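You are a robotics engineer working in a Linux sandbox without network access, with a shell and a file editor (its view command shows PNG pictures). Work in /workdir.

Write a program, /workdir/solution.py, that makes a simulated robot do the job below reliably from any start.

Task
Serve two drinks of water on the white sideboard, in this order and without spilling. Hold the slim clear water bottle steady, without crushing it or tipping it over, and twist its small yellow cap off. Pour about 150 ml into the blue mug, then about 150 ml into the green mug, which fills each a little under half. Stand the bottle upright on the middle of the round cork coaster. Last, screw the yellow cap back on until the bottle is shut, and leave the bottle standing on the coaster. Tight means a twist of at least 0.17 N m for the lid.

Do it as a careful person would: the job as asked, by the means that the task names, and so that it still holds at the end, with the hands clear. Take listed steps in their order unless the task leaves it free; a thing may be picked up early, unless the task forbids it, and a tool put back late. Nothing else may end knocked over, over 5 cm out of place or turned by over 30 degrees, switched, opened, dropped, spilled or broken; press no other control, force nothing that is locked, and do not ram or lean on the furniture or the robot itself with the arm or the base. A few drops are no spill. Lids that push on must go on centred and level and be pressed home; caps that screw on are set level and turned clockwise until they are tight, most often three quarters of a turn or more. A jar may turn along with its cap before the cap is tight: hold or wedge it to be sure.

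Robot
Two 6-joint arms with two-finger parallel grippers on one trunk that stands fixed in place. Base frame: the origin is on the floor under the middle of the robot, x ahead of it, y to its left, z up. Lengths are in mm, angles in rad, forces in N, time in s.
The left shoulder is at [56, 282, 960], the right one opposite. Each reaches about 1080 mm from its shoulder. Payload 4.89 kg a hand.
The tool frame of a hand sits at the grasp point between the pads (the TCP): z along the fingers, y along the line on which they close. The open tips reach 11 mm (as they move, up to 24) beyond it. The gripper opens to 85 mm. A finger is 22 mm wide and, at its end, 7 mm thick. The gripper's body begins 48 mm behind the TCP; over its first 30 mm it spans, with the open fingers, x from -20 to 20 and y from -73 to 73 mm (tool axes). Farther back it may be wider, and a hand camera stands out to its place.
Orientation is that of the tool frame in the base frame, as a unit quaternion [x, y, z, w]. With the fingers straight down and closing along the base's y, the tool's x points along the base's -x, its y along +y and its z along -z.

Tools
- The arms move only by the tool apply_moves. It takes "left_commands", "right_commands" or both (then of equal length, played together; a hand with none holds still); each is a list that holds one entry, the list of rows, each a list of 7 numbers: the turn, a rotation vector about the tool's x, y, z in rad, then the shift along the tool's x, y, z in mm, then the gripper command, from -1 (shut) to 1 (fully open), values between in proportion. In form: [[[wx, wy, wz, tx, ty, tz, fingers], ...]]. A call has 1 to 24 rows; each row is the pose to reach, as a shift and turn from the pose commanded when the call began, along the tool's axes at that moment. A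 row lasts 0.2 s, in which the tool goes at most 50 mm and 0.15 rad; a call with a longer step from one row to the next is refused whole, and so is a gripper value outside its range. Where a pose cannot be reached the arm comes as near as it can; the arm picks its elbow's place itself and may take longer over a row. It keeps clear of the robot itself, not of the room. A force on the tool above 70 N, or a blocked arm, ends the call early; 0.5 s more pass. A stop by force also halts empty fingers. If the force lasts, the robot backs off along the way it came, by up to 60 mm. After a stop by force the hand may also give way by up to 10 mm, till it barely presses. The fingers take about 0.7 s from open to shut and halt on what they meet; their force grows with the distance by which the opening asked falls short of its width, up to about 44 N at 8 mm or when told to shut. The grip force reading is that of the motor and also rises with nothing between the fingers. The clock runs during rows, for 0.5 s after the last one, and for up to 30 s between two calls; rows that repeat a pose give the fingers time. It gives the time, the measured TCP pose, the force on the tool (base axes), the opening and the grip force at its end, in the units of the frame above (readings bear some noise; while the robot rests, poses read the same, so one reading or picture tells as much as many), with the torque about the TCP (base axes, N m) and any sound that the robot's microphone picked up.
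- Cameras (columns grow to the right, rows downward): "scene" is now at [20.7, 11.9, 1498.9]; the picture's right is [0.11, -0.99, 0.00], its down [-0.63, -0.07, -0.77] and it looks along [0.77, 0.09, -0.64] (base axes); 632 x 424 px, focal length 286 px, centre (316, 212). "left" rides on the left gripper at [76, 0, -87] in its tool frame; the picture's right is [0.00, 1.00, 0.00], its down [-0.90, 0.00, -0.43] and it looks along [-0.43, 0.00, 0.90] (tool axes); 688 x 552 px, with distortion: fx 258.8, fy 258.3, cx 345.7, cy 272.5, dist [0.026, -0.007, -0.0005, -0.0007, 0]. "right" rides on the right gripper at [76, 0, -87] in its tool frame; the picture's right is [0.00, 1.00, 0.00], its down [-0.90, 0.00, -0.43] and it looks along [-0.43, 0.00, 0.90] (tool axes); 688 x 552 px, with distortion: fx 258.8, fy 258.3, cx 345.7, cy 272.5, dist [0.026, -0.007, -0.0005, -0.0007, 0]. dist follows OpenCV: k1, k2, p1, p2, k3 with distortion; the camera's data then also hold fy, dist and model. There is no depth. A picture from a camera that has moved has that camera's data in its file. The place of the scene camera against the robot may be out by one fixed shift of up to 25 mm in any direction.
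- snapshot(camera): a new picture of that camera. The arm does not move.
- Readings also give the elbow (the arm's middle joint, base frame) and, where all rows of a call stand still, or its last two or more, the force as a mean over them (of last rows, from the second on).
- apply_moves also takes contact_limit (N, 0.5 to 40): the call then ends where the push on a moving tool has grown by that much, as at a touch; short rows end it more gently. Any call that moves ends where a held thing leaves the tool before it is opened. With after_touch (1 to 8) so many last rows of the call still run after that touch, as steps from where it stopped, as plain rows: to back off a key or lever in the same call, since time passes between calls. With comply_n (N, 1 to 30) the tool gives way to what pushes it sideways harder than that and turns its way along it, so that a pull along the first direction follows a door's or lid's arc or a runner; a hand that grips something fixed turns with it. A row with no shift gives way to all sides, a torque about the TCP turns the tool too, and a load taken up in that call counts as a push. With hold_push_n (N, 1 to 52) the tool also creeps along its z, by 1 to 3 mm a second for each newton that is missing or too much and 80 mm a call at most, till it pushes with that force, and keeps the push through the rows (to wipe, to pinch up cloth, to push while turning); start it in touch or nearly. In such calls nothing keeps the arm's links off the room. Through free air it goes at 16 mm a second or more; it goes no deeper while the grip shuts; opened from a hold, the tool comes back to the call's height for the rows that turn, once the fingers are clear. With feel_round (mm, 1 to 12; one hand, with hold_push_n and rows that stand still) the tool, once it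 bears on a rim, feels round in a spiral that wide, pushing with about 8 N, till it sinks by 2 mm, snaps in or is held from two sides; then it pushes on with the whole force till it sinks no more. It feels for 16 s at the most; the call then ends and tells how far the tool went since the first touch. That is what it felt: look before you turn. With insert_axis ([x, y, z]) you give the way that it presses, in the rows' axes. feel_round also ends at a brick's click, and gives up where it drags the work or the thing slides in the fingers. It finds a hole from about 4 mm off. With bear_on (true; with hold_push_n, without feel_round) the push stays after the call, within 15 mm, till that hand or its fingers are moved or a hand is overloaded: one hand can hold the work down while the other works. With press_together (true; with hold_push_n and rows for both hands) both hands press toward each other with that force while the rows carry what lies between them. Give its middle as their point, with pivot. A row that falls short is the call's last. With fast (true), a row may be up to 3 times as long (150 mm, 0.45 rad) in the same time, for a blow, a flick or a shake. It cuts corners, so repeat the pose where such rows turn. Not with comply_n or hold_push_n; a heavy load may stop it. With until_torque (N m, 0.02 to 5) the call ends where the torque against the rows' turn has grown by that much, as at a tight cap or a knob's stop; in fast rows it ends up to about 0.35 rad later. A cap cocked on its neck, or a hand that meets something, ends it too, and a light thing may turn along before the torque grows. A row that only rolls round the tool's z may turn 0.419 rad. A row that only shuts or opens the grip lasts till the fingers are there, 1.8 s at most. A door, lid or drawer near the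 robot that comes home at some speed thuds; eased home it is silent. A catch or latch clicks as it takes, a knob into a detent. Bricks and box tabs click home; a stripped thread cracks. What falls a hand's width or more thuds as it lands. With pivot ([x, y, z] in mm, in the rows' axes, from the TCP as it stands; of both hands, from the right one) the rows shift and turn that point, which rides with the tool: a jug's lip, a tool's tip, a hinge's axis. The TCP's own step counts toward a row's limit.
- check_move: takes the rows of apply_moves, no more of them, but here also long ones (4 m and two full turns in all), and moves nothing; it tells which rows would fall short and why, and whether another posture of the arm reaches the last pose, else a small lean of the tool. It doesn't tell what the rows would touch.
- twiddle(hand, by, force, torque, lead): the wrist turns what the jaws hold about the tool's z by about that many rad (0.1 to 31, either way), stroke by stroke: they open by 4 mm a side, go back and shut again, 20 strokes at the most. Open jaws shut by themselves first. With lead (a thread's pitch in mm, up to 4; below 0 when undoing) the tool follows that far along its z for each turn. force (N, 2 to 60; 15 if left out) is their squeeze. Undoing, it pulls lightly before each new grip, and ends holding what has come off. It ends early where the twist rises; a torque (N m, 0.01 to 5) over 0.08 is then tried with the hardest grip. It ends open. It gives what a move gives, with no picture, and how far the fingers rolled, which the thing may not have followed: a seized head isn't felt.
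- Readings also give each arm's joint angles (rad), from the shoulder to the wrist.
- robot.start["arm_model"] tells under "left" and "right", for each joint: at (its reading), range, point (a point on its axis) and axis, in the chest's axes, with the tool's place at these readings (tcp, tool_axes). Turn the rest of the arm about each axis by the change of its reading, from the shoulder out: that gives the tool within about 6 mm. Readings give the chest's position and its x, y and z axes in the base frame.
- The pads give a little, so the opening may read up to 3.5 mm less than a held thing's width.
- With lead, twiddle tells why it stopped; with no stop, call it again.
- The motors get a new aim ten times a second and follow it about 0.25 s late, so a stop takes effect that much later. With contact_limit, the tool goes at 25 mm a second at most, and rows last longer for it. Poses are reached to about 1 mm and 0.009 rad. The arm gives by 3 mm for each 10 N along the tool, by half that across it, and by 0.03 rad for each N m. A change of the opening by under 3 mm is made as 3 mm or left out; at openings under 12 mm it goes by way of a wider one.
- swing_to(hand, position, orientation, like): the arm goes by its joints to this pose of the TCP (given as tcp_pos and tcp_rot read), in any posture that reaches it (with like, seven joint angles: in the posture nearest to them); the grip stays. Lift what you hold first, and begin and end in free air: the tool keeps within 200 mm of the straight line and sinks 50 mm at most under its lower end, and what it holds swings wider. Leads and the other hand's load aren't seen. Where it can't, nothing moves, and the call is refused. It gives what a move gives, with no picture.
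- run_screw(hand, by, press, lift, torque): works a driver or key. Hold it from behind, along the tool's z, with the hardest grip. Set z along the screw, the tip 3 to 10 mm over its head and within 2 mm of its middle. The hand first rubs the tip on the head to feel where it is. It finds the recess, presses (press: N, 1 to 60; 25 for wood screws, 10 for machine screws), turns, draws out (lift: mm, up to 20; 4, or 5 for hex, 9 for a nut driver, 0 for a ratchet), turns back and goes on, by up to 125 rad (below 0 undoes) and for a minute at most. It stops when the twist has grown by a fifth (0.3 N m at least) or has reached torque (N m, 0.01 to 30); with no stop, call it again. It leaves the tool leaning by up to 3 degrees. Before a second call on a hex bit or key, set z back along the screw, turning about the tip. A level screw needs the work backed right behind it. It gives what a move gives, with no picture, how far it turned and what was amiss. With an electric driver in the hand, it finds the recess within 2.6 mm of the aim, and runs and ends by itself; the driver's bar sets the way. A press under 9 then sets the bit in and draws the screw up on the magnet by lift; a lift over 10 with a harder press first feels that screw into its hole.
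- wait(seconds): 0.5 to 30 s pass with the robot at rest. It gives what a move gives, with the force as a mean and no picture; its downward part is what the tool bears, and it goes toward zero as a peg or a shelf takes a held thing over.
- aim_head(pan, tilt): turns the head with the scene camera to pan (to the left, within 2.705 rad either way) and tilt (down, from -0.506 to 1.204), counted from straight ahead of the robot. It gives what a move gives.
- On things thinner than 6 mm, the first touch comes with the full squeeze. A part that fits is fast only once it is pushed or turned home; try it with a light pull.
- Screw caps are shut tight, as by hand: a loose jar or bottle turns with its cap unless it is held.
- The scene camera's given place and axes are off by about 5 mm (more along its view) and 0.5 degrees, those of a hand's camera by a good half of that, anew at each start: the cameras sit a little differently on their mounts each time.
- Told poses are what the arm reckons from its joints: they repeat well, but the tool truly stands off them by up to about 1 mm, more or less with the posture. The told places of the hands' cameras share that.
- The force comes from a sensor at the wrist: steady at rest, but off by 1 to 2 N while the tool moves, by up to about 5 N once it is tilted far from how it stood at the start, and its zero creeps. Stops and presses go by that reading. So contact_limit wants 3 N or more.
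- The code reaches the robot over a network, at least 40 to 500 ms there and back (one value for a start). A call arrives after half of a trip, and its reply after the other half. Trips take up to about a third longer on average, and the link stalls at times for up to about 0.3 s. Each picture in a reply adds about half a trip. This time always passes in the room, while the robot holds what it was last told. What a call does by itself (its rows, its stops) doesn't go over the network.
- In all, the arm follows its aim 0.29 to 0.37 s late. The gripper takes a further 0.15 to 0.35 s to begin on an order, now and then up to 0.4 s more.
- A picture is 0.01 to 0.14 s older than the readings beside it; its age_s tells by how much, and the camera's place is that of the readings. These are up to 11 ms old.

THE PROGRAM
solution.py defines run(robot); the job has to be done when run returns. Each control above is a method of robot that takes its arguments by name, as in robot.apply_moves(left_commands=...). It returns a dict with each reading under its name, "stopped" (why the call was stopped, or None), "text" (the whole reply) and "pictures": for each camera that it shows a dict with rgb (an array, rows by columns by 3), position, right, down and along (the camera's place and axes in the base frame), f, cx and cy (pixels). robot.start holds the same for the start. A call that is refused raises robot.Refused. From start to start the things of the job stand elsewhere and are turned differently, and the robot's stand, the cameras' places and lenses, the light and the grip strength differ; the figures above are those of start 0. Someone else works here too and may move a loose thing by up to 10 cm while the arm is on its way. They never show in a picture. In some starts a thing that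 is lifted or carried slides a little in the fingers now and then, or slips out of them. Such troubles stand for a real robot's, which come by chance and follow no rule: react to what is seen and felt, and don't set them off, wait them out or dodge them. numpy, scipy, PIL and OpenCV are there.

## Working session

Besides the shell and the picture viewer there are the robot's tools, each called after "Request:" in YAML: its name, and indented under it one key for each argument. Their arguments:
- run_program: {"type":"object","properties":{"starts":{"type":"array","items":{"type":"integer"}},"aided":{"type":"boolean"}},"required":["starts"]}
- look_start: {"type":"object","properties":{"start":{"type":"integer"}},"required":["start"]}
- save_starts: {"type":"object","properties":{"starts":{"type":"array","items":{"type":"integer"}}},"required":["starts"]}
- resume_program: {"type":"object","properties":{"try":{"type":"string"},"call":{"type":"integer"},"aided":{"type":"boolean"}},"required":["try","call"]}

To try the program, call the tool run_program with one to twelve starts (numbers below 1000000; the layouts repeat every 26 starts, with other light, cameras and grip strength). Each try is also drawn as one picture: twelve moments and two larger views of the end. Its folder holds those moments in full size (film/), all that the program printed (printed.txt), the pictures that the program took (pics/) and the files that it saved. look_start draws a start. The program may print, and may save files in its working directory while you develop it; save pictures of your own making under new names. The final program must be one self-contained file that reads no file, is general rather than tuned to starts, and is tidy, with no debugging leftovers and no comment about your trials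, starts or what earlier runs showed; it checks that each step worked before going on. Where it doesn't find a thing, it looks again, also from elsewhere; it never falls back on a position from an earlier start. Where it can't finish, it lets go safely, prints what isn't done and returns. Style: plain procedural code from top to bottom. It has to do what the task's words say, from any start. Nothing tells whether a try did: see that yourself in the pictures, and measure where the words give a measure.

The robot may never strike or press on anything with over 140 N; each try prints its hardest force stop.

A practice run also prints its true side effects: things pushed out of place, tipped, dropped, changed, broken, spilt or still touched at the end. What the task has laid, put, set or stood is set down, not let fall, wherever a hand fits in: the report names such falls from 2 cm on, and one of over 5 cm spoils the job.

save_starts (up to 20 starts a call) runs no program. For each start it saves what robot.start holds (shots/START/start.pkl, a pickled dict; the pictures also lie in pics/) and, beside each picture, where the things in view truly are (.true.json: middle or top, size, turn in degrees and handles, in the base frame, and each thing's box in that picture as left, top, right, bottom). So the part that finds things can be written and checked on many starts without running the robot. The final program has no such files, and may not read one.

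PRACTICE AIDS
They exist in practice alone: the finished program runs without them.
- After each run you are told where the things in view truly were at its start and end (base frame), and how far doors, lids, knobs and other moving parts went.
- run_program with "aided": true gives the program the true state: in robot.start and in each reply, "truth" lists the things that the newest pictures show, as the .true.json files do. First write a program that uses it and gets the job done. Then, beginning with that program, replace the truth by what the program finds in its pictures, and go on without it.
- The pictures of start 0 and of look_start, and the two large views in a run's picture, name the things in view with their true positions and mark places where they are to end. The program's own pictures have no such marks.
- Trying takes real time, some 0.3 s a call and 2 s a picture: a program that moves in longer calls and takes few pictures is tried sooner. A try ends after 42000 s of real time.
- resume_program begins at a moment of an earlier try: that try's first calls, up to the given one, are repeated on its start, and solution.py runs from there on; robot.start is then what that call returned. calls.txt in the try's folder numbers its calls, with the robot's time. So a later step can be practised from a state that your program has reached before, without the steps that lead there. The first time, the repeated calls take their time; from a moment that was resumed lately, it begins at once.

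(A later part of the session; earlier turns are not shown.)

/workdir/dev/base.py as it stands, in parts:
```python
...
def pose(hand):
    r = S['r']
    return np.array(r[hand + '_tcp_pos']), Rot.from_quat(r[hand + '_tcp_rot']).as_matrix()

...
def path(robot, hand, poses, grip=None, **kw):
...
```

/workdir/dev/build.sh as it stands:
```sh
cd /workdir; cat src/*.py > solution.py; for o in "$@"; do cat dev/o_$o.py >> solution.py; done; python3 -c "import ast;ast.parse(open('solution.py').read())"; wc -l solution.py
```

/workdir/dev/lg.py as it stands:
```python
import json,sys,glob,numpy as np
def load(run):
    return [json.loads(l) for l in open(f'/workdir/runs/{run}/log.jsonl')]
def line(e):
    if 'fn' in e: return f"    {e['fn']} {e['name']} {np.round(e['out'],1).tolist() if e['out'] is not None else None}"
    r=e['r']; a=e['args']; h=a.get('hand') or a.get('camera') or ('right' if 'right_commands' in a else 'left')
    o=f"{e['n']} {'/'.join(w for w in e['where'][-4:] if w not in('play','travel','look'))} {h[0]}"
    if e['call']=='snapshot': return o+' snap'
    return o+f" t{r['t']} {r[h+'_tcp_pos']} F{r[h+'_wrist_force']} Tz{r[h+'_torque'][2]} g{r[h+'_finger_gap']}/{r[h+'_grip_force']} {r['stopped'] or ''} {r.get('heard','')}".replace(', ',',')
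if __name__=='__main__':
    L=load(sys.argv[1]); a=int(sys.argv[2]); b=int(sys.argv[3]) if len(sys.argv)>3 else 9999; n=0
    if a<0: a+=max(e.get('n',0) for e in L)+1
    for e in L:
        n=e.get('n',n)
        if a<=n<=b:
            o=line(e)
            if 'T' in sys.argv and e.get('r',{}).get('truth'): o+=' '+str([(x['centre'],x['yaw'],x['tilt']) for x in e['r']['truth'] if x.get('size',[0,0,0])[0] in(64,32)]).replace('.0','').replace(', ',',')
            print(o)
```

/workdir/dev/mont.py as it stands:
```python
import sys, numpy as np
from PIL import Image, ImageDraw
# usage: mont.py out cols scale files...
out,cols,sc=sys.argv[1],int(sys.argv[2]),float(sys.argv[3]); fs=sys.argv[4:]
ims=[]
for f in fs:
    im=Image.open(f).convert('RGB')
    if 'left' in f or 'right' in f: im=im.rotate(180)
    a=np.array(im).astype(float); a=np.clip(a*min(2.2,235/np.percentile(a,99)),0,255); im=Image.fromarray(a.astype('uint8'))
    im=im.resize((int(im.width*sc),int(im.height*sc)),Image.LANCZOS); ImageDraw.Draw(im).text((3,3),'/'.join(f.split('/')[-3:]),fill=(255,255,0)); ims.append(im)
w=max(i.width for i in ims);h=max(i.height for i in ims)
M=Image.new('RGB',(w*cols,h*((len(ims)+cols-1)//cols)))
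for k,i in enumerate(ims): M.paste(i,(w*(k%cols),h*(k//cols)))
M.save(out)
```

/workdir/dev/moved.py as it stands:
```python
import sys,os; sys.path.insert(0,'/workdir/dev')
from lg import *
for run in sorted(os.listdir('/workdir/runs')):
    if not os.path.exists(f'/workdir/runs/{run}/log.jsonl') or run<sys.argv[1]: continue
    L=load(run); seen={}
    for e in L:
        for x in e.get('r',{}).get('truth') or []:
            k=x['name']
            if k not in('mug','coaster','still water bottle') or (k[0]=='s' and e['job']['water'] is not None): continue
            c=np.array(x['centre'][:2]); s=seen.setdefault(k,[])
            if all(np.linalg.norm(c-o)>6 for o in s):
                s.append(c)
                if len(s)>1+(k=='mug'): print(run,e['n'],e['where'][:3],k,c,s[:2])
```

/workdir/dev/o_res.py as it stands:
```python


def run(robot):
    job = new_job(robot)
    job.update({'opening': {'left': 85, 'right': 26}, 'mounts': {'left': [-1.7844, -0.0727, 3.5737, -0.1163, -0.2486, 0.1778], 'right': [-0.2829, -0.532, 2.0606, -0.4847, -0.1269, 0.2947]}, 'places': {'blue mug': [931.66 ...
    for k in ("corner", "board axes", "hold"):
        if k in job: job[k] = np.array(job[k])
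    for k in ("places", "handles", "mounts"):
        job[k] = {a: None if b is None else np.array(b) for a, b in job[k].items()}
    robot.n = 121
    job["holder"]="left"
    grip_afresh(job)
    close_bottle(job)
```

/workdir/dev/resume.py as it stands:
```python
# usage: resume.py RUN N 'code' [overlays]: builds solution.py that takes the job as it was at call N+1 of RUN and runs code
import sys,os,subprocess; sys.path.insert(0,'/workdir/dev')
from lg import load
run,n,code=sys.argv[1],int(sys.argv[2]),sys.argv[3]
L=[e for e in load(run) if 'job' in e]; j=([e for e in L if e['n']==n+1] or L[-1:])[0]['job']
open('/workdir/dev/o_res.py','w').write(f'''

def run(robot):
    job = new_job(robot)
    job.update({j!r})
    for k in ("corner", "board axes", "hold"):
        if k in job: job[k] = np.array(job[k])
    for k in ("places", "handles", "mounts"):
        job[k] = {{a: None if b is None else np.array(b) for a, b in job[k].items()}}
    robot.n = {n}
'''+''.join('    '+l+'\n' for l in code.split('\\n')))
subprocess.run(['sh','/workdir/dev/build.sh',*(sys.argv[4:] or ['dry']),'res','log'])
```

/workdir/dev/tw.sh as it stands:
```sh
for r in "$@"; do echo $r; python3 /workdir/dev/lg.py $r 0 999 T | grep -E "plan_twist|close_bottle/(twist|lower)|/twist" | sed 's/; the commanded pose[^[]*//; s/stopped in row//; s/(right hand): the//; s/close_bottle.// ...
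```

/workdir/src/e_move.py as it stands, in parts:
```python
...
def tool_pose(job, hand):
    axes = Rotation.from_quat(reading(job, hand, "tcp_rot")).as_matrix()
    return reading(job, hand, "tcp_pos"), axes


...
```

Request:
run_program:
  starts: [90,101,103,79,109,111,112,113]
  aided: true

```text
start 90: the program ran to its end; ended at 359 s after 175 calls; force stops 0; side effects: water/cap is still touched; picture: runs/017_start90/film.png
truly, at the start (base frame, mm): still water bottle middle [930.0, 0.0, 934.0], turned 83.0 degrees; mug middle [798.0, -79.0, 875.0], turned 177.0 degrees; mug middle [766.0, -243.0, 875.0], turned 33.0 degrees; coaster middle [643.0, -565.0, 831.0], turned 141.0 degrees
truly, at the end (base frame, mm): still water bottle middle [640.0, -568.0, 940.0], turned 68.0 degrees; mug middle [798.0, -79.0, 875.0], turned 177.0 degrees; mug middle [766.0, -243.0, 875.0], turned 33.0 degrees; coaster middle [643.0, -565.0, 831.0], turned 141.0 degrees; lid middle [646.0, -554.0, 1098.0], turned -47.0 degrees; teapot lid middle [833.0, -632.0, 957.0], turned -96.0 degrees; sugar bowl lid middle [678.0, -702.0, 865.0], turned -6.0 degrees; sugar bowl middle [678.0, -702.0, 860.0], turned -6.0 degrees; teapot middle [833.0, -628.0, 887.0], turned -96.0 degrees; lid middle [898.0, -415.0, 935.0], turned -91.0 degrees; flask cup middle [851.0, -833.0, 1060.0], turned -96.0 degrees; water jug middle [646.0, -859.0, 933.0], turned -96.0 degrees; tea tin middle [898.0, -415.0, 884.0], turned -91.0 degrees; vacuum flask middle [851.0, -833.0, 954.0], turned -96.0 degrees
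truly, parts that move: spray bottle trigger turns from 0 (shut) to 20 (open) degrees: -0 at the start, -0 to -0 on the way, -0 at the end; top sideboard drawer slides from 0 (shut) to 338 (open) mm: 0 at the start, 0 to 0 on the way, 0 at the end; left sideboard door turns from 0 (shut) to 108 (open) degrees: 0 at the start, 0 to 0 on the way, 0 at the end
FAIL RuntimeError("the bottle's neck is not to be seen") ['close_bottle', 'set_cap_on', 'need']

start 101: the program ran to its end; ended at 383 s after 188 calls; force stops 0; side effects: none; picture: runs/017_start101/film.png
truly, at the start (base frame, mm): still water bottle middle [733.0, 276.0, 924.0], turned 165.0 degrees; mug middle [808.0, 71.0, 865.0], turned 34.0 degrees; mug middle [808.0, -81.0, 865.0], turned 80.0 degrees; coaster middle [837.0, -390.0, 820.0], turned -143.0 degrees; lid middle [733.0, 276.0, 1027.0], turned 165.0 degrees
truly, at the end (base frame, mm): still water bottle middle [834.0, -393.0, 930.0], turned 87.0 degrees; mug middle [808.0, 71.0, 865.0], turned 34.0 degrees; mug middle [808.0, -81.0, 865.0], turned 80.0 degrees; coaster middle [838.0, -390.0, 820.0], turned -144.0 degrees; lid middle [834.0, -393.0, 1033.0], turned 94.0 degrees
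truly, parts that move: spray bottle trigger turns from 0 (shut) to 20 (open) degrees: -0 at the start, -0 to -0 on the way, -0 at the end; top sideboard drawer slides from 0 (shut) to 338 (open) mm: 0 at the start, 0 to 0 on the way, 0 at the end

start 103: the program ran to its end; ended at 367 s after 212 calls; force stops 1, the hardest at 105 N; side effects: none; picture: runs/017_start103/film.png
truly, at the start (base frame, mm): still water bottle middle [967.0, 196.0, 923.0], turned -160.0 degrees; mug middle [698.0, -29.0, 864.0], turned 8.0 degrees; mug middle [843.0, -323.0, 864.0], turned 72.0 degrees; coaster middle [689.0, -356.0, 820.0], turned 140.0 degrees
truly, at the end (base frame, mm): still water bottle middle [689.0, -357.0, 929.0], turned -156.0 degrees; mug middle [698.0, -29.0, 864.0], turned 8.0 degrees; mug middle [843.0, -323.0, 864.0], turned 72.0 degrees; coaster middle [689.0, -359.0, 820.0], turned 140.0 degrees; lid middle [689.0, -357.0, 1033.0], turned -167.0 degrees; lid middle [955.0, -333.0, 924.0], turned -90.0 degrees; spray bottle trigger middle [972.0, -45.0, 1042.0], turned to -0.0 degrees (shut 0.0, open 20.0); tea tin middle [955.0, -333.0, 873.0], turned -90.0 degrees; teapot lid middle [894.0, -552.0, 946.0], turned -95.0 degrees
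truly, parts that move: spray bottle trigger turns from 0 (shut) to 20 (open) degrees: -0 at the start, -0 to -0 on the way, -0 at the end; top sideboard drawer slides from 0 (shut) to 338 (open) mm: 0 at the start, 0 to 0 on the way, 0 at the end
FAIL RuntimeError('stopped in row 10 (right hand): the force on the tool passed its limit at 105 N (the readings are from after the stop) (hand on the other arm); the commanded pose is now the measured one') ['close_bottle', 'clear_hands', 'release_bottle', 'rest', 'hop', 'travel', 'need']

start 79: the program ran to its end; ended at 310 s after 157 calls; force stops 0; side effects: water is still touched; water/cap is still touched; picture: runs/017_start79/film.png
truly, at the start (base frame, mm): still water bottle middle [603.0, 347.0, 929.0], turned 160.0 degrees; mug middle [639.0, 191.0, 870.0], turned 35.0 degrees; mug middle [818.0, 80.0, 870.0], turned -125.0 degrees; coaster middle [685.0, -148.0, 826.0], turned -13.0 degrees; lid middle [603.0, 347.0, 1033.0], turned 160.0 degrees
truly, at the end (base frame, mm): still water bottle middle [686.0, -150.0, 936.0], turned 94.0 degrees; mug middle [639.0, 191.0, 870.0], turned 35.0 degrees; mug middle [818.0, 80.0, 870.0], turned -125.0 degrees; coaster middle [685.0, -149.0, 826.0], turned -13.0 degrees; lid middle [685.0, -150.0, 1049.0], turned 31.0 degrees; lid middle [962.0, -92.0, 930.0], turned -78.0 degrees; tea tin middle [962.0, -92.0, 879.0], turned -78.0 degrees; teapot middle [947.0, -314.0, 882.0], turned -83.0 degrees; teapot lid middle [947.0, -318.0, 952.0], turned -83.0 degrees; sugar bowl lid middle [812.0, -421.0, 860.0], turned 7.0 degrees; sugar bowl middle [812.0, -421.0, 855.0], turned 7.0 degrees; spray bottle middle [935.0, 57.0,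 958.0], turned -83.0 degrees; top sideboard drawer middle [795.0, -341.0, 648.0], slid to 0.0 (shut 0.0, open 338.0); water jug middle [817.0, -581.0, 928.0], turned -83.0 degrees
truly, parts that move: spray bottle trigger turns from 0 (shut) to 20 (open) degrees: -0 at the start, -0 to -0 on the way, -0 at the end; top sideboard drawer slides from 0 (shut) to 338 (open) mm: 0 at the start, 0 to 0 on the way, 0 at the end
FAIL RuntimeError("the cap doesn't go over the neck") ['close_bottle', 'set_cap_on']

start 109: the program ran to its end; ended at 244 s after 131 calls; force stops 0; side effects: water is still touched; water/cap is still touched; picture: runs/017_start109/film.png
truly, at the start (base frame, mm): still water bottle middle [843.0, 288.0, 933.0], turned 62.0 degrees; mug middle [724.0, 3.0, 874.0], turned 111.0 degrees; mug middle [867.0, 89.0, 874.0], turned 55.0 degrees; coaster middle [766.0, -316.0, 829.0], turned -15.0 degrees
truly, at the end (base frame, mm): still water bottle middle [772.0, -327.0, 939.0], turned 28.0 degrees; mug middle [724.0, 3.0, 874.0], turned 111.0 degrees; mug middle [867.0, 89.0, 874.0], turned 55.0 degrees; coaster middle [766.0, -316.0, 829.0], turned -15.0 degrees; lid middle [585.0, -269.0, 1226.0], turned -108.0 degrees; sugar bowl lid middle [875.0, -490.0, 863.0], turned 1.0 degrees; sugar bowl middle [875.0, -490.0, 859.0], turned 1.0 degrees; teapot lid middle [1019.0, -401.0, 955.0], turned -89.0 degrees; teapot middle [1019.0, -397.0, 886.0], turned -89.0 degrees; top sideboard drawer middle [824.0, -382.0, 651.0], slid to 0.0 (shut 0.0, open 338.0); lid middle [1053.0, -176.0, 933.0], turned -84.0 degrees; tea tin middle [1053.0, -176.0, 883.0], turned -84.0 degrees; water jug middle [865.0,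 -651.0, 931.0], turned -89.0 degrees; spray bottle middle [999.0, 3.0, 961.0], turned -89.0 degrees; vacuum flask middle [1025.0, -647.0, 953.0], turned -89.0 degrees; flask cup middle [1025.0, -647.0, 1058.0], turned -89.0 degrees
truly, parts that move: spray bottle trigger turns from 0 (shut) to 20 (open) degrees: -0 at the start, -0 to -0 on the way, -0 at the end; top sideboard drawer slides from 0 (shut) to 338 (open) mm: 0 at the start, 0 to 0 on the way, 0 at the end
FAIL RuntimeError("the bottle isn't on the middle of the coaster") ['stand_on_coaster', 'need']

start 111: the program ran to its end; ended at 208 s after 119 calls; force stops 0; side effects: water is still touched; water/cap is still touched; picture: runs/017_start111/film.png
truly, at the start (base frame, mm): still water bottle middle [867.0, 362.0, 917.0], turned -63.0 degrees; mug middle [993.0, 221.0, 858.0], turned 72.0 degrees; mug middle [753.0, 162.0, 858.0], turned 21.0 degrees; coaster middle [816.0, -171.0, 814.0], turned 42.0 degrees; lid middle [867.0, 362.0, 1021.0], turned -63.0 degrees
truly, at the end (base frame, mm): still water bottle middle [827.0, -178.0, 923.0], turned -83.0 degrees; mug middle [993.0, 221.0, 858.0], turned 72.0 degrees; mug middle [753.0, 162.0, 858.0], turned 21.0 degrees; coaster middle [816.0, -171.0, 814.0], turned 42.0 degrees; lid middle [589.0, -267.0, 1222.0], turned 88.0 degrees; lid middle [1076.0, -133.0, 918.0], turned -79.0 degrees; tea tin middle [1076.0, -133.0, 867.0], turned -79.0 degrees; spray bottle middle [994.0, 40.0, 946.0], turned -84.0 degrees; teapot middle [1059.0, -356.0, 870.0], turned -84.0 degrees; teapot lid middle [1059.0, -360.0, 940.0], turned -84.0 degrees; sugar bowl lid middle [922.0, -460.0, 847.0], turned 6.0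 degrees; sugar bowl middle [922.0, -460.0, 843.0], turned 6.0 degrees; spray bottle trigger middle [991.0, 76.0, 1036.0], turned to -0.0 degrees (shut 0.0, open 20.0); top sideboard drawer middle [849.0, -357.0, 636.0], slid to 0.0 (shut 0.0, open 338.0); water jug middle [925.0, -621.0, 916.0], turned -84.0 degrees
truly, parts that move: spray bottle trigger turns from 0 (shut) to 20 (open) degrees: -0 at the start, -0 to -0 on the way, -0 at the end; top sideboard drawer slides from 0 (shut) to 338 (open) mm: 0 at the start, 0 to 0 on the way, 0 at the end
FAIL RuntimeError("the bottle isn't on the middle of the coaster") ['stand_on_coaster', 'need']

start 112: the program ran to its end; ended at 277 s after 146 calls; force stops 0; side effects: none; picture: runs/017_start112/film.png
truly, at the start (base frame, mm): still water bottle middle [863.0, 173.0, 925.0], turned 22.0 degrees; mug middle [833.0, 282.0, 866.0], turned -176.0 degrees; mug middle [707.0, -38.0, 866.0], turned 102.0 degrees; coaster middle [711.0, -242.0, 822.0], turned -73.0 degrees; lid middle [863.0, 173.0, 1029.0], turned 22.0 degrees
truly, at the end (base frame, mm): still water bottle middle [710.0, -244.0, 931.0], turned -46.0 degrees; mug middle [833.0, 282.0, 866.0], turned -176.0 degrees; mug middle [707.0, -38.0, 866.0], turned 102.0 degrees; coaster middle [711.0, -242.0, 822.0], turned -73.0 degrees; lid middle [710.0, -244.0, 1035.0], turned -4.0 degrees
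truly, parts that move: spray bottle trigger turns from 0 (shut) to 20 (open) degrees: -0 at the start, -0 to -0 on the way, -0 at the end; top sideboard drawer slides from 0 (shut) to 338 (open) mm: 0 at the start, 0 to 0 on the way, 0 at the end

start 113: the program ran to its end; ended at 281 s after 131 calls; force stops 0; side effects: water is still touched; water/cap is still touched; picture: runs/017_start113/film.png
truly, at the start (base frame, mm): still water bottle middle [731.0, 211.0, 935.0], turned 161.0 degrees; mug middle [962.0, -19.0, 876.0], turned 5.0 degrees; mug middle [807.0, -91.0, 876.0], turned 9.0 degrees; coaster middle [656.0, -410.0, 832.0], turned -156.0 degrees; lid middle [731.0, 211.0, 1039.0], turned 161.0 degrees
truly, at the end (base frame, mm): still water bottle middle [656.0, -412.0, 941.0], turned 123.0 degrees; mug middle [962.0, -19.0, 876.0], turned 5.0 degrees; mug middle [807.0, -91.0, 876.0], turned 9.0 degrees; coaster middle [656.0, -410.0, 832.0], turned -157.0 degrees; lid middle [580.0, -382.0, 965.0], turned -80.0 degrees; sugar bowl lid middle [740.0, -550.0, 866.0], turned -6.0 degrees; sugar bowl middle [740.0, -550.0, 861.0], turned -6.0 degrees; teapot lid middle [895.0, -480.0, 958.0], turned -96.0 degrees; teapot middle [895.0, -476.0, 888.0], turned -96.0 degrees; water jug middle [708.0, -707.0, 934.0], turned -96.0 degrees; top sideboard drawer middle [736.0, -508.0, 654.0], slid to 0.0 (shut 0.0, open 338.0); lid middle [959.0, -262.0, 936.0], turned -91.0 degrees; tea tin middle [959.0, -262.0, 885.0], turned -91.0 degrees; spray bottle middle [962.0, -151.0, 964.0], turned -96.0 degrees
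truly, parts that move: spray bottle trigger turns from 0 (shut) to 20 (open) degrees: -0 at the start, -0 to -0 on the way, -0 at the end; top sideboard drawer slides from 0 (shut) to 338 (open) mm: 0 at the start, 0 to 0 on the way, 0 at the end
FAIL RuntimeError('stopped in row 13 (right hand): the held thing left the tool; the commanded pose is now the measured one') ['close_bottle', 'set_cap_on', 'views_from_above', 'hop', 'travel', 'need']
```

```bash
cd /workdir; python3 dev/moved.py 017 | head -5; cat > dev/l <<'E'
python3 /workdir/dev/lg.py "$@" | sed 's/; the commanded pose[^[]*//; s/stopped in row/STOP/; s/(right hand): the//; s/(left hand): the//; s/ by the amount asked//; s/on the tool changed by as much as was asked//' | cut -c1-210 | head -60
E
chmod +x dev/l; echo 113; dev/l 017_start113 -4 999 T; echo 103; dev/l 017_start103 -6 999;  echo 79; dev/l 017_start79 -30 999 T | grep -E "lower|find|settle"; for s in 109 111; do echo $s; dev/l 017_start$s -19 -0 T >/dev/null; dev/l 017_start$s -19 999 T| grep -vE "mug|set_fingers"; done
```

```text
113
128 grip_afresh/grip_bottle/set_fingers l t273.8 [656.9,-411.2,947.5] F[-0.1,1.9,8.5] Tz-0.19 g66.4/0.2   [([656,-411,941],123,0),([590,-270,1215],-50,24)]
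129 grip_afresh/grip_bottle/set_fingers l t275.9 [656.9,-411.0,947.8] F[0.0,2.7,9.7] Tz-0.14 g59.6/8.1   [([656,-412,942],123,0),([590,-270,1215],-50,24)]
130 grip_afresh/grip_bottle/measure_hold l snap [([656,-412,942],123,0),([590,-270,1215],-50,24)]
    find ['open bottle'] [1.8, -0.6, -112.4]
    plan_twist [] [0.0, 1.5]
131 views_from_above/hop r t280.4 [649.9,-409.2,1203.9] F[0.5,0.4,0.4] Tz-0.03 g25.2/0.0 STOP 13  held thing left the tool[([656,-412,941],123,0),([580,-382,965],-80,175)]
103
207 close_bottle/clear_hands/set_fingers r t356.7 [689.5,-360.0,1051.9] F[-0.5,0.5,-0.2] Tz0.01 g50.4/0.1  
208 close_bottle/clear_hands r t358.1 [689.6,-360.0,1076.6] F[-0.5,0.3,-0.2] Tz-0.01 g50.4/0.1  
209 rest/hop r t360.8 [580.6,-270.1,1240.1] F[-0.9,0.3,0.4] Tz-0.03 g85.1/0.0  
210 clear_hands/release_bottle/set_fingers l t362.6 [687.2,-358.6,935.3] F[1.2,-2.7,-3.3] Tz0.14 g85.1/0.0  
211 clear_hands/release_bottle l t364.4 [644.5,-304.7,935.6] F[1.1,-2.8,-3.6] Tz0.19 g85.1/0.1  
212 rest/hop l t366.8 [650.0,-253.4,1176.4] F[4.0,-0.7,-1.2] Tz-0.12 g85.1/0.1 STOP 10  force on the tool passed its limit at 105 N (the readings are from after the stop) (hand on the other arm)
79
    find ['open bottle'] [0.5, -0.9, -112.5]
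135 set_cap_on/settle r t260.4 [685.2,-150.6,1069.7] F[0.3,0.3,0.1] Tz-0.02 g31.2/21.7   [([686,-150,936],95,0),([685,-150,1050],31,0)]
136 close_bottle/set_cap_on/lower_to_touch r t262.5 [685.7,-150.6,1067.5] F[0.4,-0.4,-0.2] Tz-0.02 g31.2/21.5 STOP 7  force [([686,-150,936],94,0),([685,-150,1048],31,0)]
144 set_cap_on/settle r t281.4 [685.6,-150.6,1069.9] F[0.4,0.2,0.1] Tz0.01 g31.2/21.2   [([686,-150,936],94,0),([685,-150,1051],31,0)]
145 close_bottle/set_cap_on/lower_to_touch r t283.5 [685.4,-150.5,1067.8] F[0.2,0.1,0.6] Tz0.01 g31.2/20.8 STOP 7  force [([686,-150,936],94,0),([685,-150,1048],31,0)]
153 set_cap_on/settle r t302.8 [685.0,-150.5,1070.5] F[0.4,0.1,-0.3] Tz-0.01 g31.2/21.4   [([686,-150,936],94,0),([685,-150,1051],31,0)]
154 set_cap_on/settle r t304.4 [685.8,-150.4,1069.0] F[0.8,0.0,-0.2] Tz0.0 g31.2/21.5   [([686,-150,936],94,0),([686,-149,1050],31,0)]
155 set_cap_on/settle r t305.9 [686.0,-151.6,1070.3] F[0.4,0.4,-0.2] Tz0.01 g31.2/21.0   [([686,-150,936],94,0),([686,-151,1051],31,0)]
156 set_cap_on/settle r t307.5 [685.1,-150.6,1070.2] F[0.4,0.5,-0.3] Tz0.01 g31.2/21.9   [([686,-150,936],94,0),([685,-149,1051],31,0)]
157 close_bottle/set_cap_on/lower_to_touch r t309.7 [685.0,-150.6,1067.5] F[0.1,0.4,0.2] Tz-0.01 g31.2/21.2 STOP 7  force [([686,-150,936],94,0),([685,-150,1049],31,0)]
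109
113 stand_on_coaster/look_again r t216.4 [730.4,-209.4,1239.3] F[-0.2,-0.2,-0.6] Tz0.0 g31.3/22.2   [([767,-321,954],28,3),([731,-209,1223],-122,7)]
114 stand_on_coaster/look_again r snap [([767,-321,954],28,3),([731,-209,1223],-122,7)]
    find ['coaster'] None
    find ['coaster'] None
115 stand_on_coaster/look_again r t218.9 [579.0,-271.3,1240.7] F[0.9,0.8,0.8] Tz-0.01 g31.3/21.9   [([767,-322,954],28,3),([585,-269,1226],-108,27)]
116 stand_on_coaster/look_again r t221.1 [701.3,-429.2,1238.8] F[-0.7,0.6,-0.1] Tz-0.02 g31.3/22.4   [([767,-322,954],28,3),([705,-427,1223],-110,15)]
117 stand_on_coaster/look_again r snap [([767,-322,954],28,3),([705,-427,1223],-110,15)]
    find ['coaster'] [765.4, -317.5, 826.6]
118 stand_on_coaster/look_again r t223.7 [579.5,-271.5,1241.4] F[-0.3,-0.1,1.0] Tz0.03 g31.3/22.0   [([767,-322,954],28,3),([586,-269,1226],-108,27)]
119 stand_on_coaster/set_bottle_down/measure_hold l snap [([767,-322,954],28,3),([585,-269,1226],-108,27)]
    find ['open bottle'] [-6.1, 0.0, -122.5]
120 set_bottle_down/settle l t225.5 [769.4,-322.4,961.2] F[1.4,3.0,-1.5] Tz-0.44 g57.4/14.2   [([769,-324,946],28,3),([585,-269,1226],-108,27)]
121 stand_on_coaster/set_bottle_down/lower_to_touch l t229.5 [769.7,-322.1,955.3] F[0.6,2.6,-0.7] Tz-0.28 g56.7/14.1 STOP 16  force [([769,-323,940],28,2),([585,-269,1226],-108,27)]
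124 stand_on_coaster/grip_afresh/centre_on_bottle l snap [([772,-327,939],28,0),([585,-269,1226],-108,27)]
    find ['open bottle'] [773.1, -325.4, 832.5]
125 grip_afresh/centre_on_bottle l t235.6 [773.3,-324.9,944.2] F[0.4,2.6,2.9] Tz-0.3 g84.9/0.1   [([772,-327,939],28,0),([585,-269,1226],-108,27)]
126 stand_on_coaster/grip_afresh/centre_on_bottle l snap [([772,-327,939],28,0),([585,-269,1226],-108,27)]
    find ['open bottle'] [772.4, -325.0, 832.6]
127 grip_afresh/centre_on_bottle l t237.4 [772.1,-325.6,945.2] F[1.8,2.7,2.4] Tz-0.44 g84.9/0.0   [([772,-327,939],28,0),([585,-269,1226],-108,27)]
131 grip_afresh/grip_bottle/measure_hold l snap [([772,-327,939],28,0),([585,-269,1226],-108,27)]
    find ['open bottle'] [-0.4, -0.1, -112.6]
111
101 stand_on_coaster/look_again l snap [([708,67,928],-66,3),([589,-267,1222],88,25)]
102 stand_on_coaster/look_again r snap [([708,67,928],-66,3),([589,-267,1222],88,25)]
    find ['coaster'] [814.5, -170.8, 810.2]
103 stand_on_coaster/stand_bottle/measure_hold l snap [([708,67,928],-66,3),([589,-267,1222],88,25)]
    find ['open bottle'] [-5.4, -0.3, -118.4]
104 stand_on_coaster/stand_bottle l t190.9 [818.9,-173.9,953.9] F[-0.1,1.4,-6.3] Tz-0.18 g61.2/16.2   [([818,-173,939],-83,3),([589,-267,1222],88,25)]
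105 stand_on_coaster/look_again l snap [([818,-173,939],-83,3),([589,-267,1222],88,25)]
106 stand_on_coaster/look_again r snap [([818,-173,939],-83,3),([589,-267,1222],88,25)]
    find ['coaster'] [817.6, -170.5, 810.2]
107 stand_on_coaster/set_bottle_down/measure_hold l snap [([818,-173,939],-83,3),([589,-267,1222],88,25)]
    find ['open bottle'] [-12.8, 0.2, -122.7]
108 set_bottle_down/settle l t192.9 [827.3,-178.3,944.9] F[0.0,1.0,-5.5] Tz-0.11 g60.5/12.6   [([826,-178,929],-83,2),([589,-267,1222],88,25)]
109 stand_on_coaster/set_bottle_down/lower_to_touch l t196.4 [828.0,-178.8,940.0] F[-0.2,0.9,-3.4] Tz-0.1 g58.3/5.5 STOP 14  force [([826,-178,924],-83,1),([589,-267,1222],88,25)]
112 stand_on_coaster/grip_afresh/centre_on_bottle l snap [([827,-178,923],-83,0),([589,-267,1222],88,25)]
    find ['open bottle'] [827.5, -178.4, 815.7]
113 grip_afresh/centre_on_bottle l t201.5 [827.2,-177.5,928.1] F[0.6,1.8,-1.5] Tz-0.27 g85.3/0.2   [([827,-178,923],-83,0),([589,-267,1222],88,25)]
114 stand_on_coaster/grip_afresh/centre_on_bottle l snap [([827,-178,923],-83,0),([589,-267,1222],88,25)]
    find ['open bottle'] [827.9, -178.3, 816.0]
115 grip_afresh/centre_on_bottle l t203.0 [828.5,-178.8,927.4] F[0.5,1.7,-1.5] Tz-0.26 g85.3/0.1   [([827,-178,923],-83,0),([589,-267,1222],88,25)]
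119 grip_afresh/grip_bottle/measure_hold l snap [([827,-178,923],-83,0),([589,-267,1222],88,25)]
    find ['open bottle'] [-0.4, -0.4, -111.8]
```

```bash
cd /workdir && cat > dev/slips.py <<'E'
exec(open('/workdir/dev/rv.py').read())
for run in sorted(os.listdir('/workdir/runs')):
    if not os.path.exists(f'/workdir/runs/{run}/log.jsonl') or run<sys.argv[1]: continue
    last={}; tl=0
    for e in load(run):
        if e.get('call') in (None,'snapshot'): continue
        r=e['r']; j=e['job']
        for k,h,sz in (('bottle',j['holder'],64),('cap','right' if j['opening']['right']<30 else None,32)):
            b=[x for x in r.get('truth') or [] if x.get('size',[0])[0]==sz]
            if not h: last.pop(k,None); continue
            if not b: continue
            p,A=tool_pose({'now':r},h); q=(b[0]['centre']-p)@A
            ht=np.degrees(np.arccos(min(1,A[2,0] if sz==64 else -A[2,2])))
            if k in last and np.linalg.norm(q-last[k][0])>2.2: print(run,e['n'],f"t{last[k][1]}-{r['t']} since {last[k][2]}",k,[w for w in e['where'] if w not in('play','travel')][-2:],last[k][0],'->',q,'tilt',b[0]['tilt'],round(ht),'g',r[h+'_finger_gap'],r[h+'_grip_force'],(r['stopped'] or '')[15:60])
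            last[k]=q,r['t'],last[k][2] if k in last else r['t']
E
python3 dev/slips.py 011 | head -40
```

```text
012_start12 72 t125.3-158.4 since 125.3 cap ['open_bottle', 'unscrew_cap'] [-1.  -0.3 17. ] -> [ 1.6  0.3 15.4] tilt 0 0 g 31.2 34.8  its thread and is still held
013_start43 93 t200.3-204.7 since 122.2 bottle ['pour', 'aim_at_mug'] [-5.2  0.3  1.9] -> [-9.  -0.3  1.8] tilt 1 0 g 56.3 12.7 
016_start54 82 t151.5-158.1 since 95.5 bottle ['pour', 'aim_at_mug'] [-5.2 -0.8  0.9] -> [-11.8  -0.1  -0.1] tilt 2 0 g 56.7 12.0 
016_start54 99 t179.4-182.9 since 95.5 bottle ['pour', 'aim_at_mug'] [-11.6  -0.9   0.4] -> [-15.5  -0.2  -3.3] tilt 46 46 g 56.7 12.7 
016_start64 82 t167.2-172.1 since 108.8 bottle ['pour', 'aim_at_mug'] [-6.   0.1  0.1] -> [-12.7  -0.5   0.6] tilt 3 0 g 58.4 5.4 
016_start64 117 t230.9-234.7 since 125.7 cap ['put_cap_down', 'hop'] [ 0.1  0.2 20.4] -> [-0.3  0.  15.7] tilt 1 0 g 31.5 34.7 
016_start69 98 t181.1-183.0 since 93.0 bottle ['tip_out', 'tilt_bottle'] [-5.9  0.  -0.2] -> [-11.   -0.3  -0.4] tilt 54 54 g 58.9 7.6 
017_start101 72 t121.0-153.6 since 121.0 cap ['open_bottle', 'unscrew_cap'] [ 0.5 -0.9 20.3] -> [-0.1  1.6 19.7] tilt 0 0 g 31.1 35.4  its thread and is still held
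017_start101 168 t331.7-338.0 since 326.2 cap ['set_cap_on', 'views_from_above'] [-1.1 -0.6 19.4] -> [ 1.4  0.1 20.2] tilt 1 0 g 31.1 26.9 
017_start101 175 t348.0-353.8 since 326.2 cap ['screw_cap_down', 'twist'] [ 0.7  0.4 20.2] -> [-1.6 -0.3 20.3] tilt 0 1 g 31.4 35.4 
017_start101 182 t368.3-373.2 since 368.3 cap ['screw_cap_down', 'twist'] [-0.3  0.6 21.1] -> [-1.5 -1.5 20.8] tilt 0 0 g 31.4 29.4 17 (right hand): the torque grew by the amoun
017_start109 51 t79.4-81.4 since 56.6 bottle ['open_bottle', 'stand_bottle'] [-7.7  0.6 -0.3] -> [-12.2   1.4  -1. ] tilt 2 0 g 58.3 7.6 
017_start109 78 t158.9-164.5 since 124.0 cap ['rest', 'hop'] [-0.2 -0.6 20.3] -> [ 1.3  0.9 16.4] tilt 27 26 g 31.3 22.1 
017_start109 94 t181.1-187.9 since 104.3 bottle ['pour', 'aim_at_mug'] [-6.1  0.8  0.7] -> [-11.2   1.6   0.7] tilt 2 0 g 57.4 13.9 
017_start109 106 t199.9-206.9 since 104.3 bottle ['stand_on_coaster', 'stand_bottle'] [-11.2   0.9  -0. ] -> [-15.3   1.2   0.2] tilt 3 0 g 57.4 14.5 
017_start111 80 t152.0-158.3 since 94.0 bottle ['pour', 'aim_at_mug'] [-4.7 -0.   0. ] -> [-7.2 -0.1  0.1] tilt 2 0 g 58.7 5.1 
017_start111 92 t169.1-175.2 since 94.0 bottle ['pour', 'aim_at_mug'] [-7.4  0.4  0.3] -> [-10.7   0.5   0.3] tilt 3 0 g 58.7 4.4 
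017_start111 104 t185.9-190.9 since 94.0 bottle ['stand_on_coaster', 'stand_bottle'] [-10.6   0.2   0.7] -> [-14.9  -0.1  -1.3] tilt 3 0 g 61.2 16.2 
017_start113 77 t175.8-181.7 since 140.6 cap ['rest', 'hop'] [-0.1  0.6 22.1] -> [ 1.  -0.1 26. ] tilt 23 24 g 31.2 19.1 
017_start113 106 t226.7-235.3 since 121.7 bottle ['stand_on_coaster', 'stand_bottle'] [-6.1  1.1  1.8] -> [-11.8   1.    1.2] tilt 0 0 g 58.0 12.4 
017_start113 131 t275.9-280.4 since 140.6 cap ['views_from_above', 'hop'] [ 0.9 -0.1 26.3] -> [ 54.7 -69.3 234.3] tilt 175 3 g 25.2 0.0 13 (right hand): the held thing left the tool
017_start79 51 t77.1-84.3 since 60.4 bottle ['open_bottle', 'stand_bottle'] [-4.6  0.5  0.9] -> [-6.9  0.6  0.3] tilt 0 0 g 57.2 13.4 
017_start90 115 t234.8-240.4 since 135.3 cap ['rest', 'hop'] [ 1.1  0.9 19.1] -> [-0.4  1.1 24. ] tilt 57 26 g 32.4 18.5 
```

```bash
cd /workdir && sh dev/tw.sh 017_start101 017_start103 017_start112 | head -20; dev/l 017_start101 171 176 T; python3 dev/resume.py 017_start79 136 'p=tool_pose(job,"right")\nlook(job,"left")\nplay(job,"right",[p]*8,hold_push_n=6)\nlook(job,"left")\nprint(play(job,"right",[tool_pose(job,"right")]*8,hold_push_n=6,feel_round=3))\nprint(job["now"]["text"][:0])\nlook(job,"left")'
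```

```text
017_start101
    plan_twist [] [0.0, 1.5]
    plan_twist [] [0.0, 1.5]
175 screw_cap_down/twist r t353.8 [833.9,-389.2,1054.3] F[-1.1,3.0,23.9] Tz0.03 g31.4/35.4   [([834,-391,930],105,0),([834,-391,1034],-154,0)]
182 screw_cap_down/twist r t373.2 [833.1,-391.1,1053.8] F[0.1,-0.4,1.5] Tz-0.02 g31.4/29.4  17  torque grew[([834,-393,930],89,0),([834,-393,1033],95,0)]
183 screw_cap_down/twist r t375.0 [833.5,-391.2,1053.7] F[-0.9,0.0,1.9] Tz-0.01 g31.4/29.5  5  torque grew[([834,-393,930],87,0),([835,-393,1033],94,0)]
017_start103
    plan_twist [] [0.0, 1.5]
    plan_twist [] [0.0, 1.5]
195 screw_cap_down/twist r t332.8 [689.0,-359.5,1052.6] F[0.3,1.0,2.6] Tz0.02 g31.6/23.4   [([688,-358,929],-147,0),([689,-359,1034],-65,0)]
205 screw_cap_down/twist r t353.5 [689.4,-360.0,1051.9] F[0.3,1.6,0.4] Tz-0.22 g31.1/23.2  15  torque grew[([687,-358,930],-155,1),([685,-359,1033],-167,1)]
206 screw_cap_down/twist r t355.1 [689.5,-360.1,1051.9] F[0.4,1.1,0.3] Tz0.04 g31.1/22.6  5  torque grew[([687,-358,930],-156,1),([686,-359,1033],-167,1)]
017_start112
    plan_twist [] [0.0, 1.5]
130 screw_cap_down/twist r t241.2 [709.4,-244.2,1055.7] F[0.3,0.4,3.1] Tz0.04 g31.2/26.0   [([710,-244,932],-44,0),([710,-244,1036],91,0)]
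137 screw_cap_down/twist r t258.0 [708.4,-244.1,1055.3] F[-0.4,0.0,0.7] Tz-0.26 g31.6/24.5  14  torque grew[([710,-244,932],-46,0),([710,-244,1035],-4,0)]
171 close_bottle/set_cap_on r t341.4 [833.0,-390.4,1082.0] F[-0.1,0.5,-0.5] Tz0.01 g31.1/27.3   [([833,-391,930],110,0),([833,-392,1062],19,0)]
172 set_cap_on/settle r t342.9 [832.9,-390.4,1065.8] F[0.3,0.2,-0.4] Tz0.02 g31.1/27.3   [([833,-391,930],110,0),([833,-391,1046],18,0)]
173 close_bottle/set_cap_on/lower_to_touch r t346.5 [832.5,-390.4,1056.2] F[-0.2,0.5,-0.5] Tz0.03 g31.1/26.6 STOP 14  force [([832,-391,930],109,0),([832,-391,1036],18,0)]
174 close_bottle/screw_cap_down/set_fingers r t348.0 [832.4,-390.4,1056.2] F[0.0,0.5,-0.5] Tz0.02 g31.1/35.1   [([832,-391,930],109,0),([832,-391,1036],18,0)]
175 close_bottle/screw_cap_down/twist r t353.8 [833.9,-389.2,1054.3] F[-1.1,3.0,23.9] Tz0.03 g31.4/35.4   [([834,-391,930],105,0),([834,-391,1034],-154,0)]
176 close_bottle/screw_cap_down r t355.3 [834.1,-389.7,1054.3] F[-0.4,1.8,13.4] Tz0.01 g31.4/34.9   [([834,-391,930],105,0),([834,-391,1035],-154,0)]
1291 solution.py
```

Request:
resume_program:
  try: "017_start79"
  call: 136
  aided: true

```text
start 79: the program ran to its end; ended at 283 s after 5 calls; force stops 0; side effects: water is still touched; water/cap is still touched; picture: runs/018_start79/film.png
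truly, at the start (base frame, mm): still water bottle middle [603.0, 347.0, 929.0], turned 160.0 degrees; mug middle [639.0, 191.0, 870.0], turned 35.0 degrees; mug middle [818.0, 80.0, 870.0], turned -125.0 degrees; coaster middle [685.0, -148.0, 826.0], turned -13.0 degrees; lid middle [603.0, 347.0, 1033.0], turned 160.0 degrees
truly, at the end (base frame, mm): still water bottle middle [686.0, -151.0, 936.0], turned 94.0 degrees; mug middle [639.0, 191.0, 870.0], turned 35.0 degrees; mug middle [818.0, 80.0, 870.0], turned -125.0 degrees; coaster middle [685.0, -148.0, 826.0], turned -13.0 degrees; lid middle [686.0, -152.0, 1042.0], turned 31.0 degrees; lid middle [962.0, -92.0, 930.0], turned -78.0 degrees; tea tin middle [962.0, -92.0, 879.0], turned -78.0 degrees; teapot middle [947.0, -314.0, 882.0], turned -83.0 degrees; teapot lid middle [947.0, -318.0, 952.0], turned -83.0 degrees; sugar bowl lid middle [812.0, -421.0, 860.0], turned 7.0 degrees; sugar bowl middle [812.0, -421.0, 855.0], turned 7.0 degrees; spray bottle middle [935.0, 57.0, 958.0], turned -83.0 degrees; top sideboard drawer middle [795.0, -341.0, 648.0], slid to 0.0 (shut 0.0, open 338.0); water jug middle [817.0, -581.0, 928.0], turned -83.0 degrees
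truly, parts that move: top sideboard drawer slides from 0 (shut) to 338 (open) mm: 0 at the start, 0 to 0 on the way, 0 at the end
None
```

```bash
cd /workdir && dev/l 018_start79 0 999 T; python3 - <<'E'
import sys; sys.path.insert(0,'dev')
from lg import *
e=[e for e in load('018_start79') if e.get('n')==140][0]['r']
print({k:v for k,v in e.items() if not k.startswith(('left','right','chest','head','truth','text'))})
e=[e for e in load('017_start101') if e.get('n')==182][0]['r']
print({k:v for k,v in e.items() if not k.startswith(('left','right','chest','head','truth','text'))})
E
python3 dev/mont.py /tmp/m.png 3 0.7 $(ls runs/018_start79/pics/*left.png | tail -3) $(ls runs/017_start90/pics/*right.png | tail -2) $(ls runs/017_start113/pics/*right.png | tail -1)
```

```text
137  l snap [([686,-150,936],94,0),([685,-150,1048],31,0)]
138  r t265.4 [685.6,-151.2,1061.3] F[0.2,-0.1,3.9] Tz0.01 g31.2/21.5   [([686,-150,936],93,0),([685,-150,1042],31,0)]
139  l snap [([686,-150,936],93,0),([685,-150,1042],31,0)]
140  r t283.0 [686.3,-153.0,1061.1] F[-0.9,3.1,3.1] Tz0.0 g31.2/21.7   [([686,-151,936],94,0),([686,-152,1042],31,0)]
141  l snap [([686,-151,936],94,0),([686,-152,1042],31,0)]
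{'stopped': None, 't': 283.0, 'the right tool went since the first touch': [0.7, -1.7, -0.1]}
{'stopped': 'stopped in row 17 (right hand): the torque grew by the amount asked; the commanded pose is now the measured one', 't': 373.2, 'stopped in row 17 (right hand)': 'the torque grew by the amount asked; the commanded pose is now the measured one'}
```

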